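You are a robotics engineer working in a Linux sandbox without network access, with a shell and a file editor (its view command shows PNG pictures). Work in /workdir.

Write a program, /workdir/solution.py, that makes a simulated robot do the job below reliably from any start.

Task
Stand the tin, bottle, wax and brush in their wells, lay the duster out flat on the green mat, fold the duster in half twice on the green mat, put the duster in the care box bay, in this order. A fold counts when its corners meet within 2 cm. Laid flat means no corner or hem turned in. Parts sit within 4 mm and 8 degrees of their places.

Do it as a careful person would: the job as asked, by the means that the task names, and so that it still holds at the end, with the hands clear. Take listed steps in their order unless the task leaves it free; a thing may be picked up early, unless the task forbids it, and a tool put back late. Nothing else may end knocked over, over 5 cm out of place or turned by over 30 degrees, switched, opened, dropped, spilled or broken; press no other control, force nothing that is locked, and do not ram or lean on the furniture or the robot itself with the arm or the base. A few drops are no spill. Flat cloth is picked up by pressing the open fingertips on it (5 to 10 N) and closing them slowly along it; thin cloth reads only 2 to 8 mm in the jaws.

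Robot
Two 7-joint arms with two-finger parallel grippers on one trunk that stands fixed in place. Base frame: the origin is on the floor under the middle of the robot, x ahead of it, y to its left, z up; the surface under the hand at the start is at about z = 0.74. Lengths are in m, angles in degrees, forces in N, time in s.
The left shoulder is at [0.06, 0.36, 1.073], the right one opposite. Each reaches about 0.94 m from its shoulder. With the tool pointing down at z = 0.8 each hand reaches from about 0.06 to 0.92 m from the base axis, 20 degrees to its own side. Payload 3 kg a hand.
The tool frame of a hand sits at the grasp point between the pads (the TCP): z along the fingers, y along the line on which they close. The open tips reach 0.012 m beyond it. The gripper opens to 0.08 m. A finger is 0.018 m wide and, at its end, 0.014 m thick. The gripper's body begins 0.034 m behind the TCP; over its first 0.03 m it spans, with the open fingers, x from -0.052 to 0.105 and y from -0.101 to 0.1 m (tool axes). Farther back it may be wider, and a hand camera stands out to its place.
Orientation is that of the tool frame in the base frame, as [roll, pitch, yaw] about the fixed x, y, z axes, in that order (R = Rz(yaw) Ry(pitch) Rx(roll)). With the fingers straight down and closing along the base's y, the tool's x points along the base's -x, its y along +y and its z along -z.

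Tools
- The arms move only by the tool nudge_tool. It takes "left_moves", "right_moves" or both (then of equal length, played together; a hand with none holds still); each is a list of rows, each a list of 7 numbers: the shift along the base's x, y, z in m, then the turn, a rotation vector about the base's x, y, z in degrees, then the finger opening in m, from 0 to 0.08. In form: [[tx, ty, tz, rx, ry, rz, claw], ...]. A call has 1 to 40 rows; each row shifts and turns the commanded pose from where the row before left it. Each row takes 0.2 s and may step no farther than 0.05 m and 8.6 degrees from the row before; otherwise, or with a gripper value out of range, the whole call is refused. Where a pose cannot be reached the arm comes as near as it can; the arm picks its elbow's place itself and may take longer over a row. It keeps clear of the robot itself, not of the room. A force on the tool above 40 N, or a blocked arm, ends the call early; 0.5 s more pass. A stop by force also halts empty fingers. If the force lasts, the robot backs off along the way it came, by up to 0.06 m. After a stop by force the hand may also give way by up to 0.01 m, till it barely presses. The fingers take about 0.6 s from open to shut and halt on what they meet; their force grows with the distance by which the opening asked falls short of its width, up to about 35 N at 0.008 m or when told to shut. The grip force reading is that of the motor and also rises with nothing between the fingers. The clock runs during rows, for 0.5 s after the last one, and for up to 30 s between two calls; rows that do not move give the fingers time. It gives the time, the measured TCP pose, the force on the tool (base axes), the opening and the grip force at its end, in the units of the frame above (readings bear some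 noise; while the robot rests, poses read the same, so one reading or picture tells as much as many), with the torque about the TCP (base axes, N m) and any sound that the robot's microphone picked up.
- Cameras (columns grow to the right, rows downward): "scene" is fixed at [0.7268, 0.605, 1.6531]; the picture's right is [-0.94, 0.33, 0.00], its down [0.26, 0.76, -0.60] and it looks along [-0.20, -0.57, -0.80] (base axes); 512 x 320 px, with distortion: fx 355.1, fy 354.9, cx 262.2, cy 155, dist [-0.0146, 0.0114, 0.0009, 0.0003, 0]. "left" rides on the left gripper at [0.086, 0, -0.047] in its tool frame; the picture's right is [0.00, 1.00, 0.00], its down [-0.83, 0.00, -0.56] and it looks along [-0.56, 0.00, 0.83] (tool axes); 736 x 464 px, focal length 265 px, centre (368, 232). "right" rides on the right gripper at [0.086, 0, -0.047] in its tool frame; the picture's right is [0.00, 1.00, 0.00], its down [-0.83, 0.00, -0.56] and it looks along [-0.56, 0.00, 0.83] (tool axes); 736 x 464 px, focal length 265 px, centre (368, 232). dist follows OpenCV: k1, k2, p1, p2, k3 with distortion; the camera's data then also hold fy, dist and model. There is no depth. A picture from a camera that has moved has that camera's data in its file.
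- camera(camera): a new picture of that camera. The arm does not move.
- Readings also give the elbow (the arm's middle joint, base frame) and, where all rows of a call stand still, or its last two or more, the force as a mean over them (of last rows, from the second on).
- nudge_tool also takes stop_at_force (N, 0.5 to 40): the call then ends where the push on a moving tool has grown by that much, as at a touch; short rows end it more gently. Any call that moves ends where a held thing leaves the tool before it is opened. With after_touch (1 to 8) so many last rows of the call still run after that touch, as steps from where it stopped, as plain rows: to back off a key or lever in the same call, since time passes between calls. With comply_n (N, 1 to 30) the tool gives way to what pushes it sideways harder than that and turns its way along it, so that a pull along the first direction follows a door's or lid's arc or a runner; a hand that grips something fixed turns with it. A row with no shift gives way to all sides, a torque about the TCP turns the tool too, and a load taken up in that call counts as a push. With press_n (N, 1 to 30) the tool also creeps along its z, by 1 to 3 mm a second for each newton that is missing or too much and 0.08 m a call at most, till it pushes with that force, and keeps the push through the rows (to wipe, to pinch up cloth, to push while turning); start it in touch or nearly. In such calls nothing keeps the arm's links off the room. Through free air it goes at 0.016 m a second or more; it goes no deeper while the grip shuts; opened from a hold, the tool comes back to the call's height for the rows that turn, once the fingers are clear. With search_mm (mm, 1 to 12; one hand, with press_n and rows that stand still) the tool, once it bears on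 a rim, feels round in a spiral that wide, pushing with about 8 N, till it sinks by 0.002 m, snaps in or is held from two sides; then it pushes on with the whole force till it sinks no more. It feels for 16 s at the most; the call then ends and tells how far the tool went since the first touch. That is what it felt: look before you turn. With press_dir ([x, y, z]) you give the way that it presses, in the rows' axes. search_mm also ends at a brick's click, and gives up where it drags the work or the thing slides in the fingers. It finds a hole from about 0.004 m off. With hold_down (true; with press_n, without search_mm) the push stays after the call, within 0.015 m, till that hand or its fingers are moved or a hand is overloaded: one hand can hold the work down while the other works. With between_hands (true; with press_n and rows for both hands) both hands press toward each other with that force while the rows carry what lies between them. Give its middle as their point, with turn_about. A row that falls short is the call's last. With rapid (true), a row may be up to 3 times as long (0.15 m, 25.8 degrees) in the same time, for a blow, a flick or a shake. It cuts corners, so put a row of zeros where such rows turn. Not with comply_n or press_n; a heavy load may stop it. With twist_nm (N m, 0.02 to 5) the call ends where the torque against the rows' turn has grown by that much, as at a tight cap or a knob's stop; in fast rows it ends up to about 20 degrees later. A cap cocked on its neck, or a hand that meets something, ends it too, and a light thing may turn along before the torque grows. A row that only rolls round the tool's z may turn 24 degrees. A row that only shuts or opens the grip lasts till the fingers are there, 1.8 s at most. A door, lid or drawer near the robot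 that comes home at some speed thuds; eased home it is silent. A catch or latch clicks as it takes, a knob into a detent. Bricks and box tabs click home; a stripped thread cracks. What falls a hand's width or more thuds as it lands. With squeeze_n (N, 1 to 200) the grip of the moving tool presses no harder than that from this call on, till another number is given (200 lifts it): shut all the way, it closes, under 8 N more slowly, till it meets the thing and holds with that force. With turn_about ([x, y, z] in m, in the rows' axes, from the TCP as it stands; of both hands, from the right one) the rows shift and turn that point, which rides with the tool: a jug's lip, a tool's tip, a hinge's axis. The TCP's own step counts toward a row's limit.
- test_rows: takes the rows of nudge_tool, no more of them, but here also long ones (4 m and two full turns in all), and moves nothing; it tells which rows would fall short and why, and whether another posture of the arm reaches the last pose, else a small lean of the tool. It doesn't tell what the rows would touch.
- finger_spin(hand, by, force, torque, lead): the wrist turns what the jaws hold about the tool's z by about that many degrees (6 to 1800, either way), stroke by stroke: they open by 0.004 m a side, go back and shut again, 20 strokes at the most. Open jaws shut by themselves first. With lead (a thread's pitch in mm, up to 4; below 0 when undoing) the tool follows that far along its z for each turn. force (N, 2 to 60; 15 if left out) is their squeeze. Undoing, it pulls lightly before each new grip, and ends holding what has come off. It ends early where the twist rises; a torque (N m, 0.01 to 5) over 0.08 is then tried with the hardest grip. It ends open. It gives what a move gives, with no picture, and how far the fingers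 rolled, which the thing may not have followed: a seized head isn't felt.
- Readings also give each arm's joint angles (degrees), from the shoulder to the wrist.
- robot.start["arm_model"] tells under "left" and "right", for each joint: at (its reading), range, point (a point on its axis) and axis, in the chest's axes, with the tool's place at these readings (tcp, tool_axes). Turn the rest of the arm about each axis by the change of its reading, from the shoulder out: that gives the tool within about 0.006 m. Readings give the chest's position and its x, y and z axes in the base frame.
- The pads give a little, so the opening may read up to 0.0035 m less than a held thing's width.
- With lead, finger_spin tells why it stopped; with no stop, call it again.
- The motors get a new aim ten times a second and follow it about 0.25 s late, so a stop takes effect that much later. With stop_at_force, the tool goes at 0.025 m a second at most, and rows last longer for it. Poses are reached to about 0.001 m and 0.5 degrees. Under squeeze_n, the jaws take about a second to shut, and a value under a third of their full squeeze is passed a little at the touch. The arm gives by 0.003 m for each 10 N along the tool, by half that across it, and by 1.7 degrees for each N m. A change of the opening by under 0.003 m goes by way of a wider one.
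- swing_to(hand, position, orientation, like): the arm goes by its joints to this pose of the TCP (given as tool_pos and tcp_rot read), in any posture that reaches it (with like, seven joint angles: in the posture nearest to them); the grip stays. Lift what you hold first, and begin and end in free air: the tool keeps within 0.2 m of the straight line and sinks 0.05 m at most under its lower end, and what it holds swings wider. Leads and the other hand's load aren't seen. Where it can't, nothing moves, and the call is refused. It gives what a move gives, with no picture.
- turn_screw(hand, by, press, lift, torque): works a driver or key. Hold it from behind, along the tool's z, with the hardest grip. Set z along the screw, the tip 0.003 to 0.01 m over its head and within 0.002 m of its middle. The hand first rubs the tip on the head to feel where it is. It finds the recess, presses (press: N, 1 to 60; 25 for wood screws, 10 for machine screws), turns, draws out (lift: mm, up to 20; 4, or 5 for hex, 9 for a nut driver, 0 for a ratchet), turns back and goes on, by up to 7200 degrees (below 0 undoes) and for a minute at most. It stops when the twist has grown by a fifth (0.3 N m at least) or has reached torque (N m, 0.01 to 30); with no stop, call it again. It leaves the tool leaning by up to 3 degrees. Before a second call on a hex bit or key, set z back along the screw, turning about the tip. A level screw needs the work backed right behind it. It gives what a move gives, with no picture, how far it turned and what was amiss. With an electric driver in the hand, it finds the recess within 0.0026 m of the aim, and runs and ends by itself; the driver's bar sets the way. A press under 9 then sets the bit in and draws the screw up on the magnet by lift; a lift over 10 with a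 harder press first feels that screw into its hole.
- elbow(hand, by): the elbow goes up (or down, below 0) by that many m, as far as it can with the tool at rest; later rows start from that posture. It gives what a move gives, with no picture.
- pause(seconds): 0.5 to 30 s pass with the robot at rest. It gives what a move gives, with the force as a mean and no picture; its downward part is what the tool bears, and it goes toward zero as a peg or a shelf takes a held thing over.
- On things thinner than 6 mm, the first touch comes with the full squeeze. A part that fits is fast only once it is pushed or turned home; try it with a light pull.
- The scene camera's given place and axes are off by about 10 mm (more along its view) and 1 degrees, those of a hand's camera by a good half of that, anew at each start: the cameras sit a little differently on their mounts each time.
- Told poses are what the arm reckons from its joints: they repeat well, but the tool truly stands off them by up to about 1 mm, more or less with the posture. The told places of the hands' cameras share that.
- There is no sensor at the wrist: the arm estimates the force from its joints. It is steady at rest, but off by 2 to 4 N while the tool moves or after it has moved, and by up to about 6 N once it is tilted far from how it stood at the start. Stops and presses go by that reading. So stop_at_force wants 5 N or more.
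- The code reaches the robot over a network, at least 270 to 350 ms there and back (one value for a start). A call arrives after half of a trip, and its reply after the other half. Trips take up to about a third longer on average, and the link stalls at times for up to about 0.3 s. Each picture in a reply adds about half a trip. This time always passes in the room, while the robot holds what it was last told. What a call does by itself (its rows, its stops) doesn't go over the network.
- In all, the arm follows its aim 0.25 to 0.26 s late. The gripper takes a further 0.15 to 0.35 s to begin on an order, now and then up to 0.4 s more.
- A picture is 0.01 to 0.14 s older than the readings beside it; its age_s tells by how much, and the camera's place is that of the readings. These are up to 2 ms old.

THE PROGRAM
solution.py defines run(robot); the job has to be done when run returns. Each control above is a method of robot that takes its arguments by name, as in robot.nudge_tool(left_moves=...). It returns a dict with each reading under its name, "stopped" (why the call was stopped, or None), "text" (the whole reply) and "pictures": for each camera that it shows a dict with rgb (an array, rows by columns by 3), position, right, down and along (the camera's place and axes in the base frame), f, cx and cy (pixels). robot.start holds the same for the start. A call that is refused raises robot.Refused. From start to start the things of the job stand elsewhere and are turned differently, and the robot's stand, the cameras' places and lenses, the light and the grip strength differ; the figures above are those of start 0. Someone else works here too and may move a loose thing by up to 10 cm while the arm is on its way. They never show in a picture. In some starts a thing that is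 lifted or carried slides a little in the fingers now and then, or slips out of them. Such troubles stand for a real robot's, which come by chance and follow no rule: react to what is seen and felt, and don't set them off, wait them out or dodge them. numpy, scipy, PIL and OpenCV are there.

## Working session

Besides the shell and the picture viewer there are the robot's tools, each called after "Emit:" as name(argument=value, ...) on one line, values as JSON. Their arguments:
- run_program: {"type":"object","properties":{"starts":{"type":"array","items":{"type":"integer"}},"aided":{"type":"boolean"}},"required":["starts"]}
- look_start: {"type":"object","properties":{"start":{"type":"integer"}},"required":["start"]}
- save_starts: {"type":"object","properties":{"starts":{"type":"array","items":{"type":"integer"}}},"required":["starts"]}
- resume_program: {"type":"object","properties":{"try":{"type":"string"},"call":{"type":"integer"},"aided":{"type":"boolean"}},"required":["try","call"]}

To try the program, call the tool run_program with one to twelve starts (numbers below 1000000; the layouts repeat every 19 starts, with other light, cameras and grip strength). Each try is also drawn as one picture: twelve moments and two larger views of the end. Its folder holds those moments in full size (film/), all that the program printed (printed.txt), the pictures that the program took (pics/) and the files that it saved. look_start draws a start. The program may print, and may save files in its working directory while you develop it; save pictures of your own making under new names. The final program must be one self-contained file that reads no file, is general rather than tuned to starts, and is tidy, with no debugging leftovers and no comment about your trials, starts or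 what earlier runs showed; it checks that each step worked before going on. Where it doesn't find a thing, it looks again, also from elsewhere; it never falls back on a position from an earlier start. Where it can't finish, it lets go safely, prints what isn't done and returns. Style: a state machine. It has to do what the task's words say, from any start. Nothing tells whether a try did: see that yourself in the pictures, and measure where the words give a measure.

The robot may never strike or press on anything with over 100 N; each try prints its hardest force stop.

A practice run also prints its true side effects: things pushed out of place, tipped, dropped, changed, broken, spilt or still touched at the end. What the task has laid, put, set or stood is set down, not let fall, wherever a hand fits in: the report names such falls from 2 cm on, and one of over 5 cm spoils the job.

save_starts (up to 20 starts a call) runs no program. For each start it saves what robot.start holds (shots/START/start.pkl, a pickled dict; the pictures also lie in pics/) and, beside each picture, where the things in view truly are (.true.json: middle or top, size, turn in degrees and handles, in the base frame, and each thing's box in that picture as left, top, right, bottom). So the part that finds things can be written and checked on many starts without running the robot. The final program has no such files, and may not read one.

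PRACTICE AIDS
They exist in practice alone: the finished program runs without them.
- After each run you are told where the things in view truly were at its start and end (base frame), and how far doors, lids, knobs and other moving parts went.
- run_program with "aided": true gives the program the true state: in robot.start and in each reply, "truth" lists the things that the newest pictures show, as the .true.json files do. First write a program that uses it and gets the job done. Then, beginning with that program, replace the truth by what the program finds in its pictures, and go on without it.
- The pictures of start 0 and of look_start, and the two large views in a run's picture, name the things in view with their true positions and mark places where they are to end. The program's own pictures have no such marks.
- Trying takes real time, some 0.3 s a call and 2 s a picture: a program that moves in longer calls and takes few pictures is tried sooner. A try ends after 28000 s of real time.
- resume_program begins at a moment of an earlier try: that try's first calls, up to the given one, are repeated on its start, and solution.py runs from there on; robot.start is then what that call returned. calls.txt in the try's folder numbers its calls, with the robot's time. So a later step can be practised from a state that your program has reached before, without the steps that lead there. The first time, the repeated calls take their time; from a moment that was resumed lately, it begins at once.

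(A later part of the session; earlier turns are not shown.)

```bash
cd /workdir && cat src/c_view.py src/d_bench.py
```

```text
# ------------------------------------------------------------------ pictures

CAMERA_AT = np.array([0.086, 0.0, -0.047])
CAMERA_AXES = np.array([[0.0, 1.0, 0.0], [-0.829, 0.0, -0.559], [-0.559, 0.0, 0.829]])
CAMERA_TILT = 34.0


# Mean and scatter of log(red / green), log(green / blue) and log(green), the table being zero.
COLOURS = {
    "pale": ((0.0, 0.03, 0.1), (0.06, 0.06, 0.4)),
    "black": ((0.0, 0.0, -1.25), (0.09, 0.09, 0.38)),
    "mat": ((-0.61, 0.19, -0.1), (0.07, 0.04, 0.5)),
    "tin": ((-0.38, 0.08, -0.45), (0.11, 0.045, 0.55)),
    "glare": ((-0.19, 0.01, 0.2), (0.045, 0.04, 0.35)),
    "amber": ((0.42, 0.66, -0.7), (0.055, 0.2, 0.4)),
    "wax": ((0.16, 0.72, -0.1), (0.045, 0.15, 0.5)),
    "beech": ((0.17, 0.25, -0.05), (0.035, 0.055, 0.4)),
    "walnut": ((0.28, 0.22, -0.5), (0.05, 0.1, 0.35)),
    "tan": ((0.23, 0.41, 0.05), (0.03, 0.04, 0.3)),
}


def eye_pose(target, yaw, tilt, distance):
    """Tool pose whose camera looks at the target, tilted off the vertical towards yaw."""
    R = tool(yaw, tilt - CAMERA_TILT)
    return Pose(np.array(target) - distance * R @ CAMERA_AXES[2] - R @ CAMERA_AT, R)


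def box_corners(low, high):
    return np.array(list(itertools.product(*zip(low, high))))


def sample(image, uv):
    """Values of an image at pixel positions of any shape."""
    flat = uv.reshape(-1, uv.shape[-2], 2).astype(np.float32)
    values = cv2.remap(image, flat[..., 0], flat[..., 1], cv2.INTER_LINEAR,
                       borderMode=cv2.BORDER_REPLICATE)
    return values.reshape(uv.shape[:-1] + image.shape[2:])


class View:
    """A picture with its camera; `free` marks the pixels that nothing of the hand hides."""

    def __init__(self, picture, jaw=None, error=np.zeros(6), cast=None):
        self.image = cv2.GaussianBlur(picture["rgb"].astype(np.float32), (0, 0), 0.7)
        self.told = Pose(np.array(picture["position"], float), Rotation.from_matrix(
            np.array([picture[k] for k in ("right", "down", "along")], float).T).as_matrix())
        self.eye = self.corrected(error).eye
        self.focal = np.array([picture["f"], picture.get("fy", picture["f"])])
        self.centre = np.array([picture["cx"], picture["cy"]]) - 0.5
        self.free = np.zeros(self.image.shape[:2], np.float32)
        self.free[2:-2, 2:-2] = 1
        if jaw is not None:
            self._hide_fingers(jaw)
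        self._balance(cast)

    def _balance(self, cast):
        """Take out the camera's colour cast and exposure, by the grey of the table."""
        red, green, blue = cv2.split(np.log(self.image + 4))
        self.colour = cv2.merge([red - green, green - blue, green])
        uv = np.stack(np.meshgrid(np.arange(0.0, red.shape[1], 4),
                                  np.arange(0.0, red.shape[0], 4)), -1)
        x, y, _ = self.on_level(uv, TABLE_Z).transpose(2, 0, 1)
        on_bench = (abs(x - 0.7) < 0.35) & (abs(y) < 0.6) & (self.free[::4, ::4] > 0)
        seen = np.vstack([self.colour[::4, ::4][on_bench], [[0.04, 0.1, 4.9]] * 50])
        if cast is None:
            cast = seen[-1, :2]
            for window in (0.13, 0.08, 0.04):
                near = np.linalg.norm(seen[:, :2] - cast, axis=1) < window
                cast = np.median(np.vstack([seen[near, :2], cast]), 0)
        plain = np.minimum(*[np.linalg.norm(seen[:, :2] - cast - COLOURS[name][0][:2], axis=1)
                             for name in ("pale", "mat")]) < 0.08
        plain[-50:] = True
        self.cast = cast
        self.colour -= np.float32([*cast, np.median(seen[plain, 2])])
        self._likeness = {}

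    def likeness(self, paint):
        """How much each pixel looks like one of the named COLOURS, from 0 to 1."""
        if paint not in self._likeness:
            distance = np.min([cv2.transform(((self.colour - mean) / scatter) ** 2, np.ones((1, 3)))
                               for mean, scatter in np.float32([COLOURS[n] for n in paint.split()])], 0)
            self._likeness[paint] = 1 / (1 + (distance / 6) ** 2)
        return self._likeness[paint]

    def blueness(self):
        """Above zero on the duster, below on the mat, the table and the box."""
        return -self.colour[..., 1] - 0.1 + np.minimum(0, -self.colour[..., 0] - 0.05)

    def _hide_fingers(self, jaw):
        tip = box_corners((-0.012, -0.002, -0.012), (0.011, 0.016, 0.013))
        root = box_corners((-0.013, 0.0, -0.042), (0.013, 0.028, -0.012))
        for side, block in itertools.product((1, -1), (tip, root)):
            local = ((block + [0, jaw / 2, 0]) * [1, side, 1] - CAMERA_AT) @ CAMERA_AXES.T
            self.hide(placed(self.told, local))

    def hide(self, points):
        uv = np.clip(self.project(points), -2000, 2000).astype(np.int32)
        cv2.fillConvexPoly(self.free, cv2.convexHull(uv), 0)

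    def corrected(self, error):
        """The same picture from a camera that is off by a shift and a turn in its own axes."""
        view = copy.copy(self)
        view.eye = Pose(placed(self.told, error[:3]), self.told.R @ turn(error[3:]))
        return view

    def project(self, points):
        local = (points - self.eye.p) @ self.eye.R
        return self.centre + self.focal * local[..., :2] / np.maximum(local[..., 2:], 1e-3)

    def on_level(self, uv, z):
        """The points at height z that these pixels show."""
        rays = np.concatenate([(uv - self.centre) / self.focal, np.ones_like(uv[..., :1])], -1)
        rays = rays @ self.eye.R.T
        return self.eye.p + rays * (z - self.eye.p[2]) / np.minimum(rays[..., 2:], -1e-3)


class Chart:
    """A square grid over a level plane; rows run along x and columns along y."""

    def __init__(self, middle, half, cell):
        self.cell = cell
        self.low = np.array(middle, float) - [half, half, 0]
        self.size = int(round(2 * half / cell)) + 1
        self.points = self.place(np.stack(np.meshgrid(*[np.arange(self.size)] * 2), -1))

    def place(self, uv):
        uv = np.asarray(uv, float)
        return self.low + self.cell * np.stack([uv[..., 1], uv[..., 0], 0 * uv[..., 0]], -1)

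    def draw(self, view, image):
        """The image of a view laid on this grid, and where that view sees the grid."""
        uv = np.clip(view.project(self.points), -10, 2000)
        return sample(image, uv), sample(view.free, uv) > 0.99

    def merge(self, views, image_of):
        """The mean over the views that see each cell."""
        drawn = [self.draw(view, image_of(view)) for view in views]
        count = sum(seen for _, seen in drawn)
        return (sum(image * seen for image, seen in drawn) / np.maximum(count, 1)).astype(np.float32)


# ------------------------------------------------------------------ fitting outlines

# The cue is "ridge" for a thin bright line, else the paint that ends at the edge, if any.
Edges = namedtuple("Edges", "view points tangents cue")


def lines(*ends, gap=0.004):
    """Points and tangents along straight lines, given by their two ends."""
    points, tangents = [], []
    for a, b in np.array(ends, float):
        count = max(2, int(round(norm(b - a) / gap)))
        points += [a + s * (b - a) for s in (np.arange(count) + 0.7) / (count + 0.4)]
        tangents += [unit(b - a)] * count
    return np.array(points), np.array(tangents)


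def rectangle(x, y, half_x, half_y, z, gap=0.004):
    ring = [(x + a * half_x, y + b * half_y, z) for a, b in ((1, 1), (-1, 1), (-1, -1), (1, -1))]
    return lines(*zip(ring, ring[1:] + ring[:1]), gap=gap)


def circle(x, y, radius, z, count=36):
    spokes = np.array([compass(a) for a in np.arange(count) * 360 / count])
    return np.array([x, y, z]) + radius * spokes, np.cross(UP, spokes)


def joined(*curves):
    return tuple(np.concatenate(column) for column in zip(*curves))


def seek_edges(edges, reach):
    """For each outline point: the picture's normal, the way to the edge on it, and a weight."""
    view = edges.view
    uv = view.project(edges.points)
    along = view.project(edges.points + 0.001 * edges.tangents) - uv
    along /= np.maximum(np.linalg.norm(along, axis=1, keepdims=True), 1e-9)
    normal = np.stack([-along[:, 1], along[:, 0]], 1)
    ticks = np.arange(-reach - 2, reach + 2.1, 0.5)
    track = uv[:, None] + ticks[:, None] * normal[:, None]
    track = np.clip(track, -10, 2000)
    profile = sum(sample(view.image, track + s * along[:, None]) for s in (-1.5, 0, 1.5)) / 3
    if edges.cue == "ridge":
        grey = profile.mean(2)
        response = 2 * (grey[:, 4:-4] - np.maximum(grey[:, :-8], grey[:, 8:]))
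    else:
        response = np.linalg.norm(profile[:, 6:-2] - profile[:, 2:-6], axis=2)
    response = response / (profile.mean((1, 2))[:, None] + 20)
    ticks = ticks[4:-4]
    peaks = np.zeros_like(response)
    top = (response[:, 1:-1] >= response[:, :-2]) & (response[:, 1:-1] >= response[:, 2:])
    peaks[:, 1:-1] = top * np.sqrt(np.maximum(response[:, 1:-1], 0))
    favour = np.exp(-0.7 * (ticks / reach) ** 2)
    if edges.cue not in (None, "ridge"):
        alike = sample(view.likeness(edges.cue), track)
        favour = favour * (0.4 + abs(alike[:, 8:] - alike[:, :-8]))
    best = np.clip(np.argmax(peaks * favour, 1), 1, len(ticks) - 2)
    rows = np.arange(len(uv))
    a, b, c = (response[rows, best + k] for k in (-1, 0, 1))
    way = ticks[best] + 0.25 * (c - a) / np.maximum(2 * b - a - c, 1e-6)
    seen = sample(view.free, track).min(1) > 0.99
    weight = np.clip((peaks[rows, best] ** 2 - 0.04) / 0.12, 0, 1) * seen
    return normal, np.clip(way, -reach, reach), weight, seen


def fit_outline(outline, x, spread, reaches):
    """Least squares fit of outline(x, near), a list of Edges, to the edges in the pictures.

    The outline is the one that shows at the values `near`.  `spread` is the expected error of
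    each first guess.  Gives the fitted values and the share of the outline that is on an edge.
    """
    first, x, spread = np.array(x, float), np.array(x, float), np.array(spread, float)

    def pixels(values):
        return np.concatenate([e.view.project(e.points) for e in outline(values, x)])

    for reach in reaches:
        normal, way, weight, seen = joined(*[seek_edges(e, reach) for e in outline(x, x)])
        uv = pixels(x)
        slope = np.stack([((pixels(x + 0.01 * d) - uv) * normal).sum(1) * 100
                          for d in np.diag(spread)], 1)
        slope[~seen] = 0
        step = np.zeros(len(x))
        for scale in np.geomspace(reach / 2, max(0.5, reach / 6), 8):
            w = weight / (1 + ((way - slope @ step) / scale) ** 2) ** 2 / 4
            step = np.linalg.solve((slope.T * w) @ slope + np.eye(len(x)),
                                   (slope.T * w) @ way - (x - first) / spread)
        x = x + step * spread
    hits = (abs(way - slope @ step) < 1.2) & (weight > 0.2)
    return x, hits.sum() / max(seen.sum(), 20)


# ------------------------------------------------------------------ the mat and the box

MAT_HALF = 0.195
MAT_RULING = np.arange(-0.175, 0.18, 0.05)
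MAT_GRID = lines(*[((g, -0.175, 0), (g, 0.175, 0)) for g in MAT_RULING],
                 *[((-0.175, g, 0), (0.175, g, 0)) for g in MAT_RULING], gap=0.0125)
MAT_BORDER = rectangle(0, 0, MAT_HALF, MAT_HALF, 0, gap=0.0125)

# The box's own x points from the bay to the wells; heights count from the table.
BOX_HALF, BOX_WALL = np.array([0.143, 0.12]), 0.006
FLOOR_Z, INSERT_Z, RIM_Z = 0.006, 0.018, 0.026
INSERT_X, WELL_X = 0.062, 0.0995
WELL_Y = {"tin": 0.0805, "bottle": 0.0175, "wax": -0.033, "brush": -0.0835}
BAY_MIDDLE = np.array([-0.0375, 0.0, FLOOR_Z])
WELL_RIMS = {"tin": circle(WELL_X, WELL_Y["tin"], 0.025, INSERT_Z, 72),
             "bottle": circle(WELL_X, WELL_Y["bottle"], 0.016, INSERT_Z, 48),
             "wax": rectangle(WELL_X, WELL_Y["wax"], 0.018, 0.013, INSERT_Z, 0.002),
             "brush": rectangle(WELL_X, WELL_Y["brush"], 0.03, 0.013, INSERT_Z, 0.002)}
INSERT_EDGES = joined(*WELL_RIMS.values(),
                      lines(((INSERT_X, -0.105, INSERT_Z), (INSERT_X, 0.105, INSERT_Z))))
RIM_EDGES = rectangle(0, 0, *BOX_HALF, RIM_Z, gap=0.008)
BENCH_MIDDLE = np.array([0.65, 0.0, TABLE_Z])
MOUNT_SPREAD = [0.004, 0.004, 0.008, 0.6, 0.6, 0.6]


def edges_of(view, pose, curve, cue=None):
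    return Edges(view, placed(pose, curve[0]), curve[1] @ pose.R.T, cue)


def box_edges(view, box):
    return [edges_of(view, box, INSERT_EDGES, "tan"), edges_of(view, box, RIM_EDGES)]


def nudged(pose, change, pivot=(0, 0, 0)):
    """A pose shifted and turned about a point of its own, both in the base's axes."""
    R = turn(change[3:]) @ pose.R
    return Pose(placed(pose, pivot) + change[:3] - R @ pivot, R)


def match_plan(chart, layers, plan, turns):
    """Best level pose of a plan, a function from own x and y to weights for each layer."""
    reach = int(0.29 / chart.cell)
    offsets = np.mgrid[-reach:reach + 1, -reach:reach + 1].transpose(1, 2, 0) * chart.cell
    image = cv2.copyMakeBorder(cv2.merge(layers), *[reach] * 4, cv2.BORDER_CONSTANT)
    best = (0.0, None)
    for yaw in turns:
        x, y = (offsets @ turn(yaw * UP)[:2, :2]).transpose(2, 0, 1)
        template = cv2.merge([np.float32(weights) for weights in plan(x, y)])
        _, score, _, at = cv2.minMaxLoc(cv2.matchTemplate(image, template, cv2.TM_CCORR))
        score /= np.maximum(template, 0).sum()
        if score > best[0]:
            best = (score, level_pose(*chart.place(at)[:2], yaw))
    return best


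def find_mat(views):
    chart = Chart(BENCH_MIDDLE, 0.66, 0.006)

    def plan(x, y):
        edge = np.maximum(abs(x), abs(y))
        return [np.where(edge < MAT_HALF, 1, -1) * (edge < MAT_HALF + 0.03)]

    green = chart.merge(views, lambda v: np.maximum(v.likeness("mat"), v.blueness() > 0))
    return match_plan(chart, [green], plan, range(-45, 45, 3))


def find_box(views):
    chart = Chart(BENCH_MIDDLE + INSERT_Z * UP, 0.66, 0.006)

    def plan(x, y):
        edge = np.maximum(abs(x) - BOX_HALF[0], abs(y) - BOX_HALF[1])
        insert = (x > INSERT_X) & (edge < -BOX_WALL)
        around = (edge > 0) & (edge < 0.03)
        return [((edge < 0) & ~insert) - 1.0 * around, 2.0 * insert - ((edge < 0.03) & ~insert)]

    layers = [chart.merge(views, lambda v: v.likeness(name)) for name in ("walnut", "tan")]
    return match_plan(chart, layers, plan, range(-180, 180, 4))


def calibrate(views, mat, box):
    """Fit the places of the mat, the box and each hand's camera on its mount, all together."""

    def outline(x, _):
        mat, box, edges = level_pose(*x[:3]), level_pose(*x[3:6]), []
        for hand, error in zip(HANDS, x[6:].reshape(2, 6)):
            for view in views[hand]:
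                view = view.corrected(error)
                edges += [edges_of(view, mat, MAT_GRID, "ridge"),
                          edges_of(view, mat, MAT_BORDER, "mat"), *box_edges(view, box)]
        return edges

    first = [v for pose in (mat, box) for v in (*pose.p[:2], bearing(pose.R[:, 0]))] + [0] * 12
    x, share = fit_outline(outline, first, [0.01, 0.01, 2] * 2 + MOUNT_SPREAD * 2,
                           (14, 10, 6, 3, 2, 2))
    return level_pose(*x[:3]), level_pose(*x[3:6]), dict(zip(HANDS, x[6:].reshape(2, 6))), share


def fit_box(views, box, spread, reaches):
    def outline(x, _):
        return [edges for view in views for edges in box_edges(view, nudged(box, x))]

    x, share = fit_outline(outline, np.zeros(6), spread, reaches)
    return nudged(box, x), share
```

```bash
cd /workdir && cat src/d_parts.py src/e_plan.py
```

```text
# ------------------------------------------------------------------ the parts

def lathe(*profile):
    """Corner points of a round solid from (radius, height) pairs."""
    return np.concatenate([circle(0, 0, r, z, 32)[0] for r, z in profile])


def block(half_x, half_y, bottom, top, bevel):
    low, high = np.array([-half_x, -half_y, bottom]), np.array([half_x, half_y, top])
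    insets = [bevel * np.array(k) for k in itertools.product((0, 0.3, 0.42, 1), repeat=3)
              if sorted(k) in ([0, 1, 1], [0.3, 0.3, 1], [0.42] * 3)]
    return np.concatenate([box_corners(low + inset, high - inset) for inset in insets])


def inside(hull, uv, margin):
    """Which pixels lie more than the margin within a convex polygon."""
    contour = hull.astype(np.float32)
    return np.array([cv2.pointPolygonTest(contour, (float(u), float(v)), True) > margin
                     for u, v in uv])


def silhouettes(solids, pose, view):
    """The visible outlines of convex solids, as points and tangents in their own frame."""
    rims = []
    for corners in solids:
        uv = view.project(placed(pose, corners))
        order = cv2.convexHull(uv.astype(np.float32), returnPoints=False)[:, 0]
        rims.append((corners[order], uv[order]))
    eye = (view.eye.p - pose.p) @ pose.R
    curves = []
    for k, (rim, _) in enumerate(rims):
        ring = np.vstack([rim, rim[:1]])
        steps = np.diff(ring, axis=0)
        length = np.r_[0, np.cumsum(np.linalg.norm(steps, axis=1))]
        at = np.arange(0.001, length[-1], 0.002)
        piece = np.searchsorted(length, at) - 1
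        tangents = steps[piece] / np.diff(length)[piece, None]
        points = ring[piece] + tangents * (at - length[piece])[:, None]
        keep = np.ones(len(points), bool)
        for j, (_, hull) in enumerate(rims):
            between = (solids[j].mean(0) - solids[k].mean(0))[2]
            if j != k and between * (eye[2] - solids[k][:, 2].mean() - between / 2) > 0:
                keep &= ~inside(hull, view.project(placed(pose, points)), -1.0)
        curves.append((points[keep], tangents[keep]))
    return curves


Layer = namedtuple("Layer", "corners top side")


class Part:
    """A part as a stack of convex layers with their colours; its origin is under its foot."""

    def __init__(self, name, key, layers, rests, is_round, sure):
        self.name, self.key, self.layers, self.is_round = name, key, layers, is_round
        self.sure = sure
        self.solids = [layer.corners for layer in layers]
        self.corners = np.concatenate(self.solids)
        self.size = np.ptp(self.corners, axis=0)
        self.middle = self.size[2] / 2 * UP
        self.rests = [np.eye(3)] + [turn(r) for r in rests]
        self.paints = sorted({paint for layer in layers for paint in layer[1:]})
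        self._cover(layers)

    def _cover(self, layers):
        """Spread points with their normals and paints over the outside."""
        random, skin = np.random.default_rng(0), []
        hulls = [ConvexHull(solid) for solid in self.solids]
        for layer, hull in zip(layers, hulls):
            faces = layer.corners[hull.simplices]
            areas = np.linalg.norm(np.cross(*np.diff(faces, axis=1).transpose(1, 0, 2)), axis=1)
            count = int(200 * hull.area / sum(h.area for h in hulls))
            picks = np.searchsorted(np.cumsum(areas) / areas.sum(), (np.arange(count) + 0.5) / count)
            points = (faces[picks] * random.dirichlet(np.ones(3), count)[..., None]).sum(1)
            normals = hull.equations[picks, :3]
            paints = np.where(normals[:, 2] > 0.9, *[self.paints.index(p) for p in layer[1:]])
            probes = points + 0.002 * normals
            out = np.all([(probes @ h.equations[:, :3].T + h.equations[:, 3]).max(1) > 0
                          for h in hulls], 0)
            skin.append((points[out], normals[out], paints[out]))
        self.points, self.normals, self.paint = joined(*skin)

    def sunk(self, depth):
        """What shows of the part when it stands this deep in a well."""
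        layers = [layer._replace(corners=np.maximum(layer.corners, [-1, -1, depth]))
                  for layer in self.layers]
        return Part(self.name, self.key, layers, [], self.is_round, self.sure)

    def resting(self, xy, yaw, rest, level):
        """The pose in which the part's middle is over xy and it lies on the given level."""
        R = turn(yaw * UP) @ rest
        return Pose(at_height(np.r_[xy[:2], 0] - R @ self.middle,
                              level - (self.corners @ R[2]).min()), R)

    def match(self, views, p, R):
        """How well the colours in the views agree with each of many poses, from 0 to 1."""
        points = p[:, None] + self.points @ R.transpose(0, 2, 1)
        normals = self.normals @ R.transpose(0, 2, 1)
        spokes = np.array([compass(a)[:2] for a in range(0, 360, 30)])
        total, count = 0, 0.02
        for view in views:
            rays = view.eye.p - points
            distance = np.linalg.norm(rays, axis=2)
            uv = np.clip(view.project(points), -10, 2000)
            facing = np.maximum((rays * normals).sum(2) / distance, 0)
            weight = facing * sample(view.free, uv) / facing.sum(1, keepdims=True)
            alike = np.choose(self.paint, [sample(view.likeness(p), uv) for p in self.paints])
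            rim = np.take_along_axis(uv, np.argmax(uv @ spokes.T, 1)[..., None], 1)
            halo = rim + spokes * (2 + 0.004 * view.focal[0] / distance.mean(1))[:, None, None]
            spill = sample(view.likeness(self.key), halo).mean(1)
            total = total + (weight * (alike - 0.7 * spill[:, None])).sum(1)
            count = count + weight.sum(1)
        return total / np.maximum(count, 0.5)

    def fit(self, views, pose, motions, reaches):
        """Fit the outline to the edges, moving it by the motions: rows of a shift and a turn."""

        def outline(x, near):
            moved, shown = (nudged(pose, v @ motions, self.middle) for v in (x, near))
            return [edges_of(view, moved, curve, layer.side) for view in views
                    for layer, curve in zip(self.layers, silhouettes(self.solids, shown, view))
                    if len(curve[0])]

        x, share = fit_outline(outline, np.zeros(len(motions)), np.ones(len(motions)), reaches)
        pose = nudged(pose, x @ motions, self.middle)
        return pose, share * float(self.match(views, pose.p[None], pose.R[None])[0])


PARTS = {part.name: part for part in (
    Part("tin", "tin glare", [Layer(lathe((0.024, 0), (0.024, 0.018)), "tin", "tin"),
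                        Layer(lathe((0.0235, 0.018), (0.0235, 0.027), (0.0225, 0.028)),
                              "tin glare", "pale black")], [(90, 0, 0), (180, 0, 0)], True, 0.4),
    Part("bottle", "amber", [Layer(lathe((0.014, 0), (0.015, 0.001), (0.015, 0.052), (0.007, 0.06)),
                                   "amber", "amber"),
                             Layer(lathe((0.009, 0.0635), (0.009, 0.078)), "black", "black")],
         [(90, 0, 0)], True, 0.35),
    Part("wax", "wax", [Layer(block(0.017, 0.012, 0, 0.034, 0.0015), "wax", "wax")],
         [(90, 0, 0)], False, 0.7),
    Part("brush", "beech", [Layer(block(0.028, 0.011, 0, 0.016, 0.0005), "black", "black"),
                            Layer(block(0.029, 0.012, 0.016, 0.034, 0.004), "beech", "beech")],
         [(90, 0, 0)], False, 0.55))}
SLIDING = np.diag([0.004, 0.004, 0.0005, 0.3, 0.3, 6])


def ground_level(box, p):
    """Height of what a part would stand on at this place."""
    x, y, _ = (at_height(p, TABLE_Z) - box.p) @ box.R
    if abs(x) > BOX_HALF[0] or abs(y) > BOX_HALF[1]:
        return TABLE_Z
    return TABLE_Z + (INSERT_Z if x > INSERT_X else FLOOR_Z)


def likely_places(part, views, middle, half):
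    """The spots that most look like a small patch of the part's key colour."""
    height = 0.045 if part.name == "bottle" else 0.028
    chart = Chart(at_height(middle, TABLE_Z + height), half, 0.003)
    colour = chart.merge(views, lambda v: v.likeness(part.key))
    patch = cv2.GaussianBlur(colour, (0, 0), 3) - cv2.GaussianBlur(colour, (0, 0), 9)
    rows, columns = np.nonzero((patch == ndimage.maximum_filter(patch, 13)) & (patch > 0.02))
    return [chart.place((columns[k], rows[k])) for k in np.argsort(-patch[rows, columns])[:6]]


def search_round(part, views, spot, rest, level, random):
    """The best match of colours near a spot, by ever narrower random tries."""
    base = part.resting((0, 0), 0, rest, level)
    best = np.array([[spot[0], spot[1], 0.0]])
    for shift, spin in ((0.012, 180), (0.006, 60), (0.003, 25), (0.0015, 8)):
        tries = np.vstack([best, best[random.integers(len(best), size=150)]
                           + random.normal(size=(150, 3)) * (shift, shift, spin)])
        spins = Rotation.from_rotvec(tries[:, 2:] * UP, degrees=True).as_matrix()
        scores = part.match(views, tries * [1, 1, 0] + spins @ base.p, spins @ rest)
        best = tries[np.argsort(-scores)[:8]]
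    return scores.max(), part.resting(best[0], best[0, 2], rest, level)


def find_part(part, views, box, middle, half):
    """Pose of a part that rests within a square, and how sure that is, from 0 to 1."""
    spots, found = likely_places(part, views, middle, half), [(None, 0.0)]
    random = np.random.default_rng(1)
    for rest in part.rests:
        guesses = [search_round(part, views, s, rest, ground_level(box, s), random)
                   for s in spots + spots[:1] * 2]
        for _, pose in sorted(guesses, key=lambda g: -g[0])[:4]:
            pose, sure = part.fit(views, pose, SLIDING, (8, 5, 3, 2))
            found.append((pose, sure * (1 if pose.R[2, 2] > 0.9 else 0.85)))
        if max(sure for _, sure in found) > part.sure:
            break
    return max(found, key=lambda f: f[1])


# ------------------------------------------------------------------ planning a transfer

Obstacle = namedtuple("Obstacle", "pose half is_round")
Transfer = namedtuple("Transfer", "cost hand pick place goal width")
CARRY_Z = 0.78
RELEASE_GAP = 0.006


def lattice(low, high, counts):
    return np.array(list(itertools.product(*map(np.linspace, low, high, counts))))


HAND_BODY = np.vstack([lattice((-0.021, -0.101, -0.036), (0.021, 0.101, -0.036), (3, 15, 1)),
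                       lattice((-0.027, -0.101, -0.1), (0.027, 0.101, -0.056), (2, 15, 3)),
                       lattice((-0.052, -0.02, -0.074), (-0.035, 0.02, -0.034), (2, 3, 3)),
                       lattice((0.072, -0.018, -0.07), (0.105, 0.018, -0.034), (2, 3, 2)),
                       lattice((0.035, 0, -0.075), (0.06, 0, -0.075), (3, 1, 1))])
FINGER = np.vstack([lattice((-0.009, 0, -0.006), (0.009, 0.014, 0.012), (3, 3, 3)),
                    lattice((-0.011, 0.006, -0.034), (0.011, 0.026, -0.02), (2, 3, 2))])


def hand_points(jaw):
    finger = FINGER + [0, jaw / 2, 0]
    return np.vstack([finger, finger * [1, -1, 1], HAND_BODY])


def arm_balls(hand, pose):
    """Centres of balls of 0.058 m radius that hold the wrist and the forearm."""
    wrist = wrist_of(hand, pose)
    return np.vstack([placed(pose, [(0, 0, -0.15), (0, 0, -WRIST_TO_TCP)]),
                      np.linspace(wrist, elbow_of(hand, wrist), 9)[:6]])


def gap_to(obstacles, points):
    """Least distance from the points to the table and the obstacles, below zero inside."""
    points = points.reshape(-1, 3)
    gap = points[:, 2].min() - TABLE_Z
    for pose, half, is_round in obstacles:
        local = abs((points - pose.p) @ pose.R)
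        if is_round:
            local[:, 0], local[:, 1] = np.hypot(local[:, 0], local[:, 1]), 0
        out = local - half
        gap = min(gap, (np.linalg.norm(np.maximum(out, 0), axis=1) + np.minimum(out.max(1), 0)).min())
    return gap


def part_obstacles(part, pose):
    return [Obstacle(Pose(placed(pose, (solid.min(0) + solid.max(0)) / 2), pose.R),
                     np.ptp(solid, axis=0) / 2, part.is_round) for solid in part.solids]


def box_obstacles(box):
    x, y = BOX_HALF
    blocks = [((-x, -y, 0), (x, y, FLOOR_Z)), ((INSERT_X, -y, 0), (x, y, INSERT_Z)),
              ((-x, -y, 0), (BOX_WALL - x, y, RIM_Z)), ((x - BOX_WALL, -y, 0), (x, y, RIM_Z)),
              ((-x, -y, 0), (x, BOX_WALL - y, RIM_Z)), ((-x, y - BOX_WALL, 0), (x, y, RIM_Z))]
    return [Obstacle(Pose(placed(box, (low + high) / 2), box.R), (high - low) / 2, False)
            for low, high in np.array(blocks)]


def well_pose(box, name):
    return Pose(placed(box, (WELL_X, WELL_Y[name], FLOOR_Z)), box.R)


def spun(pose, yaws):
    return [Pose(pose.p, turn(yaw * UP) @ pose.R) for yaw in yaws]


def grips(part, pose):
    """Ways to grip a part with level jaws: the tool's pose, the width held, and a cost."""
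    corners = placed(pose, part.corners)
    middle, top = placed(pose, part.middle), corners[:, 2].max()
    upright = abs(pose.R[2, 2]) > 0.7
    level_axis = pose.R[:, 0] if upright else pose.R[:, 2]
    step = 15 if upright and part.is_round else 90
    leans = (15, 0, -15, -25, -35, -42, -48) if upright else (45, 20, 0, -20, -45, -55, -70)
    if part.name == "bottle":
        middle = placed(pose, 0.05 * UP if upright else 0.042 * UP)
    for yaw, lean in itertools.product(bearing(level_axis) + np.arange(0, 360, step), leans):
        R = tool(yaw, lean)
        width, length = np.ptp(corners @ R[:, 1]), np.ptp(corners @ compass(yaw))
        tip = -(FINGER @ R[2]).min()
        z = top - (0.0115 if part.name == "tin" else 0.014) + tip
        if part.name == "bottle" or not upright:
            z = max(middle[2], corners[:, 2].min() + tip + 0.003)
        shifts = [0] if part.is_round or lean > -30 else [0, length / 2 - 0.011, length / 2 - 0.006]
        for shift in shifts if width < 0.066 else []:
            cost = (lean / 60) ** 2 + 20 * shift + 0.3 * (width > length + 0.002)
            yield Pose(at_height(middle + shift * compass(yaw), z), R), width, cost


class Planner:
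    """Finds grips and routes that keep the hand and its load off the things round it."""

    def __init__(self, box, parts, duster):
        self.box, self.parts, self.duster = box, parts, duster

    def obstacles(self, but):
        return box_obstacles(self.box) + [o for name, pose in self.parts.items() if name != but
                                          for o in part_obstacles(PARTS[name], pose)]

    def on_duster(self, points):
        """Share of the points that may be in the heap of cloth."""
        points = points.reshape(-1, 3)
        low = points[points[:, 2] < TABLE_Z + 0.05]
        return (self.duster.query(low[:, :2])[0] < 0.005).sum() / len(points)

    def standing_cost(self, hand, pose, jaw, obstacles):
        """Cost of bringing the hand straight down to a pose; infinite if that can't be done."""
        if not (within_reach(hand, pose) and within_reach(hand, raised(pose, 0.06))
                and pose.p[1] * SIDE[hand] > -0.3):
            return np.inf
        lifts = np.arange(0, 0.07, 0.012)[:, None, None] * UP
        points = placed(pose, hand_points(jaw))
        fingers, body = points[:2 * len(FINGER)], points[2 * len(FINGER):]
        gap = min(gap_to(obstacles, body + lifts), gap_to(obstacles, fingers + lifts) + 0.003,
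                  gap_to(obstacles, arm_balls(hand, pose)) - 0.058)
        if gap < 0.0025:
            return np.inf
        return (150 * max(0, 0.009 - gap) + 40 * max(0, 0.02 - spare_reach(hand, pose))
                + 3 * self.on_duster(fingers))

    def release_pose(self, place, width):
        """The place pose, raised as far as the fingers need to clear the rim of the box."""
        fingers = placed(place, hand_points(width + RELEASE_GAP))[:2 * len(FINGER)]
        for lift in np.arange(0, 0.0065, 0.001):
            if gap_to(box_obstacles(self.box), fingers + lift * UP) > 0.001:
                break
        return raised(place, lift)

    def transfers(self, part, pose, goals):
        """All ways to move a part to one of the goals in one grip, the best first."""
        obstacles, own = self.obstacles(part.name), part_obstacles(part, pose)
        found, known = [], {}
        for hand, (pick, width, cost) in itertools.product(HANDS, list(grips(part, pose))):
            cost += self.standing_cost(hand, pick, width + 0.014, obstacles)
            if cost == np.inf or gap_to(own, placed(pick, HAND_BODY)) < 0.003:
                continue
            for goal in goals:
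                place = chain(goal, chain(inverse(pose), pick))
                key = (hand, *np.round(np.r_[place.p * 500, place.R.ravel() * 20]))
                if key not in known:
                    known[key] = self.standing_cost(hand, self.release_pose(place, width),
                                                    width + RELEASE_GAP, obstacles)
                if known[key] < np.inf:
                    twist = unwound_yaw(hand, place)[1] - unwound_yaw(hand, pick)[1]
                    found.append(Transfer(cost + known[key] + (twist / 200) ** 2,
                                          hand, pick, place, goal, width))
        return sorted(found, key=lambda transfer: transfer.cost)

    def to_well(self, part, pose):
        yaws = range(0, 360, 15 if part.is_round else 180)
        return self.transfers(part, pose, spun(well_pose(self.box, part.name), yaws))

    def to_bay(self, part, pose):
        """Ways to stand a part up in the bay so that a new grip can take it to its well."""
        goals = []
        for y in (0.0, -0.05, 0.05):
            spot = Pose(placed(self.box, BAY_MIDDLE + [0, y, 0]), self.box.R)
            others = self.obstacles(part.name)[len(box_obstacles(self.box)):]
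            if gap_to(others, spot.p + 0.03 * UP) > 0.029:
                goals += spun(spot, range(0, 360, 30))
        return self.transfers(part, pose, goals)

    def route(self, part, transfer, end):
        """Way points from the pick to the end pose, low but clear of everything."""
        hand, pick = transfer.hand, transfer.pick
        load = placed(chain(inverse(transfer.place), transfer.goal), part.points)
        points = np.vstack([load, hand_points(transfer.width)])
        obstacles, best = self.obstacles(part.name), (np.inf, None)
        detours = [None] + [BAY_MIDDLE + [x, y, 0] for x in (0, -0.1, -0.2) for y in (0, -0.1, 0.1)]

        def at_level(pose, z):
            return raised(pose, z - placed(pose, load)[:, 2].min())

        for z, detour in itertools.product((CARRY_Z, CARRY_Z + 0.015, CARRY_Z + 0.06), detours):
            way = [at_level(pick, z), at_level(end, z)]
            if detour is not None:
                halfway = blend(hand, *way, [0.5])[0]
                way.insert(1, at_level(Pose(placed(self.box, detour), halfway.R), z))
            poses = [p for a, b in zip(way, way[1:]) for p in blend(hand, a, b, np.linspace(0, 1, 20))]
            cloud = np.array([placed(p, points) for p in poses])
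            gap = min(gap_to(obstacles, cloud), gap_to(
                obstacles, np.array([arm_balls(hand, p) for p in poses])) - 0.058)
            cost = (sum(norm(b.p - a.p) for a, b in zip(way, way[1:])) + 20 * (z - CARRY_Z)
                    + 300 * max(0, 0.006 - gap) + 30 * max(0, 0.013 - gap)
                    + 10 * self.on_duster(cloud[:, :len(load)]))
            if cost < best[0] and all(within_reach(hand, p) for p in poses):
                best = (cost, way + [end])
        return best[1]
```

```bash
cd /workdir && cat src/devbase.py src/exp1.py src/exp2.py build.py dv.py mont.py t_det.py t_plan.py
```

```text
import os, re, time, pickle
def log(*a):
    with open('log.txt','a') as f: f.write(' '.join(str(np.round(x,4).tolist()) if isinstance(x,(np.ndarray,float)) else str(x) for x in a)+'\n')
def start_no(): return int(re.findall(r'start(\d+)',os.getcwd())[-1])
class Spy:
    def __init__(s,robot):
        s.r=robot; s.start=robot.start; s.Refused=robot.Refused; s.n=0; s.truth={}; s.note(robot.start); s.t0=time.time()
    def note(s,o):
        for t in o.get('truth',[]): s.truth[t['name']]=t
    def __getattr__(s,name):
        def f(**k):
            o=getattr(s.r,name)(**k); s.n+=1; s.note(o)
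            if name=='camera':
                d=s.truth.get('duster')
                import glob
                fs=sorted(glob.glob('pics/*.png'))
                log(f"#{s.n} pic {k['camera']} {os.path.basename(fs[-1]) if fs else ''}",(d['own_corners'],d['lies_open'],d['top_z']) if d else '')
            elif name=='test_rows': log(f"#{s.n} test",o['text'][:200])
            else:
                for h in HANDS:
                    if h+'_moves' in k or name!='nudge_tool':
                        log(f"#{s.n} t={o['t']} r={time.time()-s.t0:.0f} {h} {o[h+'_tool_pos']} rot {o[h+'_tcp_rot']} F {o[h+'_ft_force']} w {o[h+'_width']} q {[round(x) for x in o[h+'_joint angles']]}",{a:b for a,b in k.items() if 'moves' not in a} or '',o['stopped'] or '')
            return o
        return f


def blue_mask(rgb):
    c=cv2.GaussianBlur(rgb,(0,0),0.8).astype(np.float32)+6
    return (np.log(c[...,2]/c[...,0])>0.27)&(np.log(c[...,2]/c[...,1])>0.08)
def project(c,P):
    q=(P-c['position'])@np.array([c['right'],c['down'],c['along']]).T
    return np.stack([c['cx']+c['f']*q[...,0]/q[...,2],c['cy']+c['f']*q[...,1]/q[...,2]],-1),q[...,2]
def view_pose(target,heading,dist=0.25):
    R=tool(heading,56); return Pose(target-dist*compass(heading)-R@np.array([0.086,0,-0.047]),R)
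def hull(pics,top):
    g=np.arange(-0.14,0.14,0.004); zs=np.arange(-0.44,-0.08,0.004)
    P=np.stack(np.meshgrid(g,g,zs,indexing='ij'),-1).reshape(-1,3)+top
    for c in pics:
        d=cv2.distanceTransform((~blue_mask(c['rgb'])).astype(np.uint8),cv2.DIST_L2,3)
        uv,z=project(c,P); u=np.clip(uv[:,0].round().astype(int),0,735); v=np.clip(uv[:,1].round().astype(int),0,463)
        P=P[d[v,u]*z/c['f']<0.006]
    return P
def scan(A,hand,height,back=False):
    top=A.pose(OTHER[hand]).p; pics=[]
    for h in ((30,70,110) if back else (110,70,30)):
        A.move({hand:view_pose(at_height(top,height),-SIDE[hand]*h),hand+'_jaw':0.08})
        pics.append(A.robot.camera(camera=hand)['pictures'][hand])
    return hull(pics,top)
def lowest(P):
    z=np.sort(P[:,2])[3]; tip=P[P[:,2]<=z+0.002]; tip=tip[np.argmin(np.linalg.norm(tip-np.median(tip,0),axis=1))]
    near=P[(np.linalg.norm(P[:,:2]-tip[:2],axis=1)<0.03)&(abs(P[:,2]-z-0.024)<0.003)]
    return tip,near.mean(0)
def shoulders(P):
    z=np.sort(P[:,2])[3]; sl=P[abs(P[:,2]-z-0.07)<0.012][:,:2]; c=sl.mean(0)
    w,v=np.linalg.eigh(np.cov((sl-c).T)); u=np.r_[v[:,1],0]; out=[]
    Q=P[(P[:,2]>z+0.06)&(P[:,2]<z+0.13)]
    for s in (1,-1):
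        sc=Q@(s*u*0.9-0.42*UP); out.append((Q[sc>sc.max()-0.004].mean(0),s*u))
    log('shoulders',np.sqrt(w),out[0][0],out[1][0],bearing(u),'tipz',z)
    return out
def pinch(A,poses,jaw):
    A.move({**{h:Pose(at_height(p.p,0.80),p.R) for h,p in poses.items()},**{h+'_jaw':jaw for h in poses}})
    for h in poses: A.robot.camera(camera=h)
    A.move({h:at_height(p.p,0.756) for h,p in poses.items()},step=0.025)
    A.move({**{h+'_jaw':jaw for h in poses},'rows':4},*[{h+'_jaw':max(w,0) for h in poses} for w in np.arange(jaw-0.006,-0.006,-0.006)],press_n=7)
    for h in poses: A.robot.camera(camera=h)
def corners(A):
    return np.array(A.robot.truth['duster']['own_corners'])
def run(robot):
    robot=Spy(robot); A=Arms(robot); n=start_no()
    c=np.array(robot.truth['duster']['centre']); mat=np.array(robot.truth['green mat']['top'])
    st=np.array([0.55,-0.10,1.20])
    A.move({'right':Pose(at_height(c,0.86),tool(0)),'right_jaw':0.05,'left':view_pose(at_height(st,1.0),-110)},{'right':at_height(c,0.762)},{'right_jaw':0})
    A.move({'right':at_height(c,0.95)},{'right':Pose(st+0.05*UP,tool(60))})
    for attempt in range(3):
        P=scan(A,'left',1.03); tip,g=lowest(P); log('tip',tip,g)
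        R=tool(-60,100)
        A.move({'left':Pose(g-0.06*R[:,2]-0.04*UP,R)},{'left':g-0.035*UP},{'left':g+0.004*R[:,2],'step':0.02})
        robot.camera(camera='left'); A.move({'left_jaw':0})
        if A.width('left')>0.0008: break
        A.move({'left_jaw':0.08},{'left':g-0.1*R[:,2]-0.04*UP})
    A.move({'right':Pose(np.array([0.55,-0.18,1.14]),tool(70,30)),'left':Pose(np.array([0.55,-0.03,1.14]),tool(-70,30))},{'right_jaw':0.08})
    A.move({'right':view_pose(at_height(st,1.02),110)},{'left':Pose(st+0.02*UP,tool(-90)),'right':view_pose(at_height(st,0.95),110)})
    P=scan(A,'right',0.95); sh=shoulders(P)
    d=min((wrap(60+180-bearing(u)) for _,u in sh),key=abs); log('turn',d)
    A.move({'left':Pose(A.aim['left'].p,tool(-90+d))})
    for attempt in range(3):
        P=scan(A,'right',0.95,attempt==0); q,u=max(shoulders(P),key=lambda s:s[1]@compass(240))
        R=tool(np.clip(bearing(-u),30,90),90); g=q-0.018*u+0.012*UP
        A.move({'right':Pose(g-0.07*R[:,2]-0.02*UP,R)},{'right':g,'step':0.025})
        robot.camera(camera='right'); A.move({'right_jaw':0})
        if A.width('right')>0.0008: break
        A.move({'right_jaw':0.08},{'right':g-0.12*R[:,2]})
    L=norm(A.pose('left').p-A.pose('right').p); log('span',L)
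    S=0.275; th=np.arccos(min(1,S/L)); depth=S*np.cos(th)
    nn=compass(-18); t=compass(-108)
    D=mat+[-0.16,0.12,0]; Af=D+depth*nn-S*np.sin(th)*t
    def both(a,z,lean=10): return {'left':Pose(at_height(a,z),tool(-108,lean)),'right':Pose(at_height(a+(L-0.005)*t,z),tool(72,lean))}
    a0=Af-(depth+0.06)*nn
    mid=(A.pose('left').p+A.pose('right').p)/2
    A.move({'left':Pose(mid-0.35*L*t+0.35*L*UP,tool(-108,10)),'right':Pose(mid+0.35*L*t-0.35*L*UP+0.0,tool(72,55))},both(a0,0.74+depth+0.05))
    robot.camera(camera='scene')
    a1=Af.copy()
    while spare_reach('left',both(a1,0.77)['left'])<0.005: a1-=0.005*nn
    A.move(both(a0+0.03*nn,0.74+depth-0.02),both(a1,0.77),{'left_jaw':0.04,'right_jaw':0.04},both(a1,0.90),step=0.035)
    park={'left':Pose(np.array([0.45,0.2,1.0]),tool(-30))}
    A.move({**park,'right':Pose(mat+[0.0,0,0.26],tool(0,-20)),'right_jaw':0.08}); robot.camera(camera='right')
    oc=corners(A)
    k=min(range(4),key=lambda i:oc[i,0]+oc[(i+1)%4,0]); a,b=sorted([oc[k],oc[(k+1)%4]],key=lambda p:-p[1]); log('pair',a,b,norm(a-b))
    if norm(a-b)<0.25: return
    t=unit(at_height(b-a,0)); nn=np.cross(UP,t); yaw=bearing(nn)
    jaw,inset=((0.03,0.033),(0.04,0.012))[n%2]
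    ps={'left':Pose(a+inset*nn+0.016*t,tool(yaw-90)),'right':Pose(b+inset*nn-0.016*t,tool(yaw+90))}
    A.move({h:Pose(at_height(p.p,0.88),p.R) for h,p in ps.items()})
    pinch(A,ps,jaw); L=norm(ps['left'].p-ps['right'].p)
    def both(x,z,lean=0): return {h:Pose(np.array([x,mat[1]+0.03+SIDE[h]*L/2,z]),tool(-90*SIDE[h],lean,0)) for h in HANDS}
    x1=mat[0]-0.165
    A.move({h:A.aim[h].p+0.1*UP for h in HANDS},both(x1+0.1,1.06),both(x1+0.33,1.05,40),step=0.04)
    robot.camera(camera='scene')
    A.move(both(x1+0.29,1.0,40),both(x1+0.03,0.78,15),both(x1,0.762,10),step=0.035)
    robot.camera(camera='left')
    A.move({'left_jaw':0.04,'right_jaw':0.04},both(x1-0.01,0.88,10))
    A.move({**park,'right':Pose(mat+[0.0,0,0.26],tool(0,-20)),'right_jaw':0.08}); robot.camera(camera='right')

CAMERA_AT=np.array([0.086,0,-0.047])
def eye_pose(target,yaw,tilt,dist):
    R=tool(yaw,tilt-34); along=R@np.array([-0.56,0,0.83])
    return Pose(np.array(target)-dist*along-R@CAMERA_AT,R)
PARK={h:Pose(np.array([0.40,0.52*SIDE[h],1.02]),tool(-45*SIDE[h])) for h in HANDS}
def run(robot):
    robot=Spy(robot); A=Arms(robot); T=robot.truth
    mat=np.array(T['green mat']['top']); box=mat+[0.05,0.325,0]
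    A.move({'left':PARK['left'],'right':eye_pose(mat+[-0.03,0.12,0],90,25,0.36)}); robot.camera(camera='right')
    A.move({'right':eye_pose(mat+[-0.09,0,0],180,0,0.40)}); robot.camera(camera='right')
    A.move({'right':PARK['right'],'left':eye_pose(box+[-0.10,-0.08,0],-90,25,0.34)}); robot.camera(camera='left')
    A.move({'left':eye_pose(box+[-0.20,-0.03,0],-180,0,0.36)}); robot.camera(camera='left')
    pickle.dump(dict(T),open('truth.pkl','wb'))
    rng=np.random.default_rng(start_no())
    for name in ('dubbin tin','oil bottle','wax block','horsehair brush'):
        c=np.array(T[name]['centre']); yaw=-rng.uniform(0,180); R=tool(yaw,-rng.uniform(0,40)*(yaw<-100))
        p=Pose(at_height(c,0.86),R)
        if spare_reach('left',p)<0.005: continue
        A.move({'left':Pose(at_height(c,0.92),R)},{'left':p}); robot.camera(camera='left'); A.move({'left':at_height(c,0.92)})
import sys
open('/workdir/solution.py','w').write(''.join(open(f'/workdir/src/{n}.py').read() for n in sys.argv[1:]))
# dev helpers: exec the source modules, load saved pictures
import json,glob,pickle,os,sys,cv2,numpy as np
def use(*names,g=None):
    g=g if g is not None else sys._getframe(1).f_globals
    for n in names: exec(compile(open(f'/workdir/src/{n}.py').read(),f'/workdir/src/{n}.py','exec'),g)
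def pic(path):
    c=json.load(open(path[:-4]+'.json')); c['rgb']=cv2.imread(path)[:,:,::-1].copy(); return c
def files(d): return [x for x in sorted(glob.glob(d+'/pics/*.png')) if 'scene' not in x]
def sheet(ims,cols,path='v/m.png'):
    ims=list(ims); h=max(i.shape[0] for i in ims); w=max(i.shape[1] for i in ims)
    ims=[cv2.copyMakeBorder(i,0,h-i.shape[0],0,w-i.shape[1],0) for i in ims]
    while len(ims)%cols: ims.append(np.zeros_like(ims[0]))
    cv2.imwrite(path,np.vstack([np.hstack(ims[i:i+cols]) for i in range(0,len(ims),cols)])[:,:,::-1])
import cv2,numpy as np,glob,sys,os
# usage: mont.py rundir cols scale [from to]
d=sys.argv[1]
if not os.path.isdir(d): d=sorted(glob.glob(f'runs/{d}_*'))[0] if d!='last' else sorted(glob.glob('runs/*'))[-1]
cols=int(sys.argv[2]); sc=float(sys.argv[3])
f=[x for x in sorted(glob.glob(d+'/pics/*.png')) if '000_' not in x]
if len(sys.argv)>4:
    sel=sys.argv[4]
    if ':' in sel:
        a,b=sel.split(':'); f=f[int(a) if a else None:int(b) if b else None]
    else: f=[x for x in f if int(os.path.basename(x).split('_')[0]) in map(int,sel.split(','))]
W,H=int(736*sc),int(464*sc)
ims=[]
for x in f:
    im=cv2.resize(cv2.imread(x),(W,H),interpolation=cv2.INTER_AREA); cv2.putText(im,os.path.basename(x)[:-4],(4,16),0,0.5,(0,0,255),1,cv2.LINE_AA); ims.append(im)
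while len(ims)%cols: ims.append(np.zeros((H,W,3),np.uint8))
cv2.imwrite('v/m.png',np.vstack([np.hstack(ims[i:i+cols]) for i in range(0,len(ims),cols)])); print(d,len(f))
from dv import *
import time
use('a_head','b_arms','c_view','d_bench','d_parts')
TN={'tin':'dubbin tin','bottle':'oil bottle','wax':'wax block','brush':'horsehair brush'}
def err(part,pose,t):
    if pose is None: return None
    c=placed(pose,part.middle); return np.round((c-t['centre'])*1e3,1).tolist()+([] if part.is_round else [round(wrap(bearing(pose.R[:,0])-t['yaw']-90,180),1)])+([] if pose.R[2,2]>0.9 else ['LYING'])
for d in sorted(glob.glob('runs/008_*')):
    t0=time.time(); T=pickle.load(open(d+'/truth.pkl','rb')); m=np.array(T['green mat']['top']); fs=files(d)
    V={h:[View(pic(f),0.08) for f in fs if h in f] for h in HANDS}
    s0,m0=find_mat([V['left'][0],V['right'][0],View(pic(d+'/pics/000_scene.png'))])
    S={h:V[h][:3] for h in HANDS}; al=S['left']+S['right']
    s1,mat=find_mat(al); s2,box=find_box(al); b0=box
    mat,box,E,q=calibrate(S,mat,box)
    if 0: print(d[-2:],'mat0',round(s0,2),np.round((m0.p-m)*1e3)[:2],'mat',round(s1,2),np.round((mat.p-m)*1e3,1)[:2],'box',round(s2,2),np.round((b0.p-m-[.05,.325,0])*1e3)[:2],np.round((box.p-m-[.05,.325,0])*1e3,1)[:2],round(bearing(box.R[:,0]),2),round(q,2),'t',round(time.time()-t0,1))
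    V={h:[View(pic(f),0.08,E[h],V[h][2].cast) for f in fs if h in f] for h in HANDS}; out=''
    for n,part in PARTS.items():
        pose,sure=find_part(part,V['left'][1:3]+V['right'][2:3],box,(mat.p+box.p)/2,0.48); out+=f'  {n} {sure:.2f} {err(part,pose,T[TN[n]])}'
        c=np.array(T[TN[n]]['centre']); v=min(V['left'][3:],key=lambda v:norm(placed(v.eye,-CAMERA_AXES@CAMERA_AT)[:2]-c[:2]))
        if norm(v.eye.p-c)<0.25:
            pose,sure=find_part(part,[v],box,c,0.15); out+=f' / {sure:.2f} {err(part,pose,T[TN[n]])}'
    print(out.replace(', ',','),'t',round(time.time()-t0,1))
from dv import *
import time
use('a_head','b_arms','c_view','d_bench','d_parts','e_plan')
TN={'tin':'dubbin tin','bottle':'oil bottle','wax':'wax block','brush':'horsehair brush'}
def desc(t):
    f=lambda p:(int(unwound_yaw(t.hand,p)[1]),int(round(norm(tilt_and_yaw(p.R)[0]))))
    return f"{t.hand[0]} c{t.cost:.1f} {f(t.pick)}->{f(t.place)} w{t.width*1e3:.0f}"
for i in range(19):
    T={t['name']:t for t in json.load(open(f'shots/{i}/pics/000_scene.true.json'))['things']}
    m=T['green mat']['top']; box=level_pose(m[0]+.05,m[1]+.325,0)
    parts={n:level_pose(*T[k]['centre'][:2],T[k]['yaw']+90) for n,k in TN.items()}
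    P=Planner(box,parts,cKDTree([[9,9]])); out=f'{i} {m[:2]}'; t0=time.time()
    for n,part in PARTS.items():
        tr=P.to_well(part,parts[n])
        if not tr:
            tb=P.to_bay(part,parts[n]); k=next(t for t in tb[:60] if P.to_well(part,t.goal)) ; out+=f' | {n} VIA {desc(k)}'; parts[n]=k.goal; tr=P.to_well(part,parts[n])
        t=tr[0]; w=P.route(part,t,raised(t.place,0.03)); out+=f' | {n} {desc(t)} r{len(w) if w else None}/{(w[0].p[2]-t.pick.p[2])*1e3 if w else 0:.0f}'
        parts[n]=t.goal
    print(out,round(time.time()-t0,1))
```

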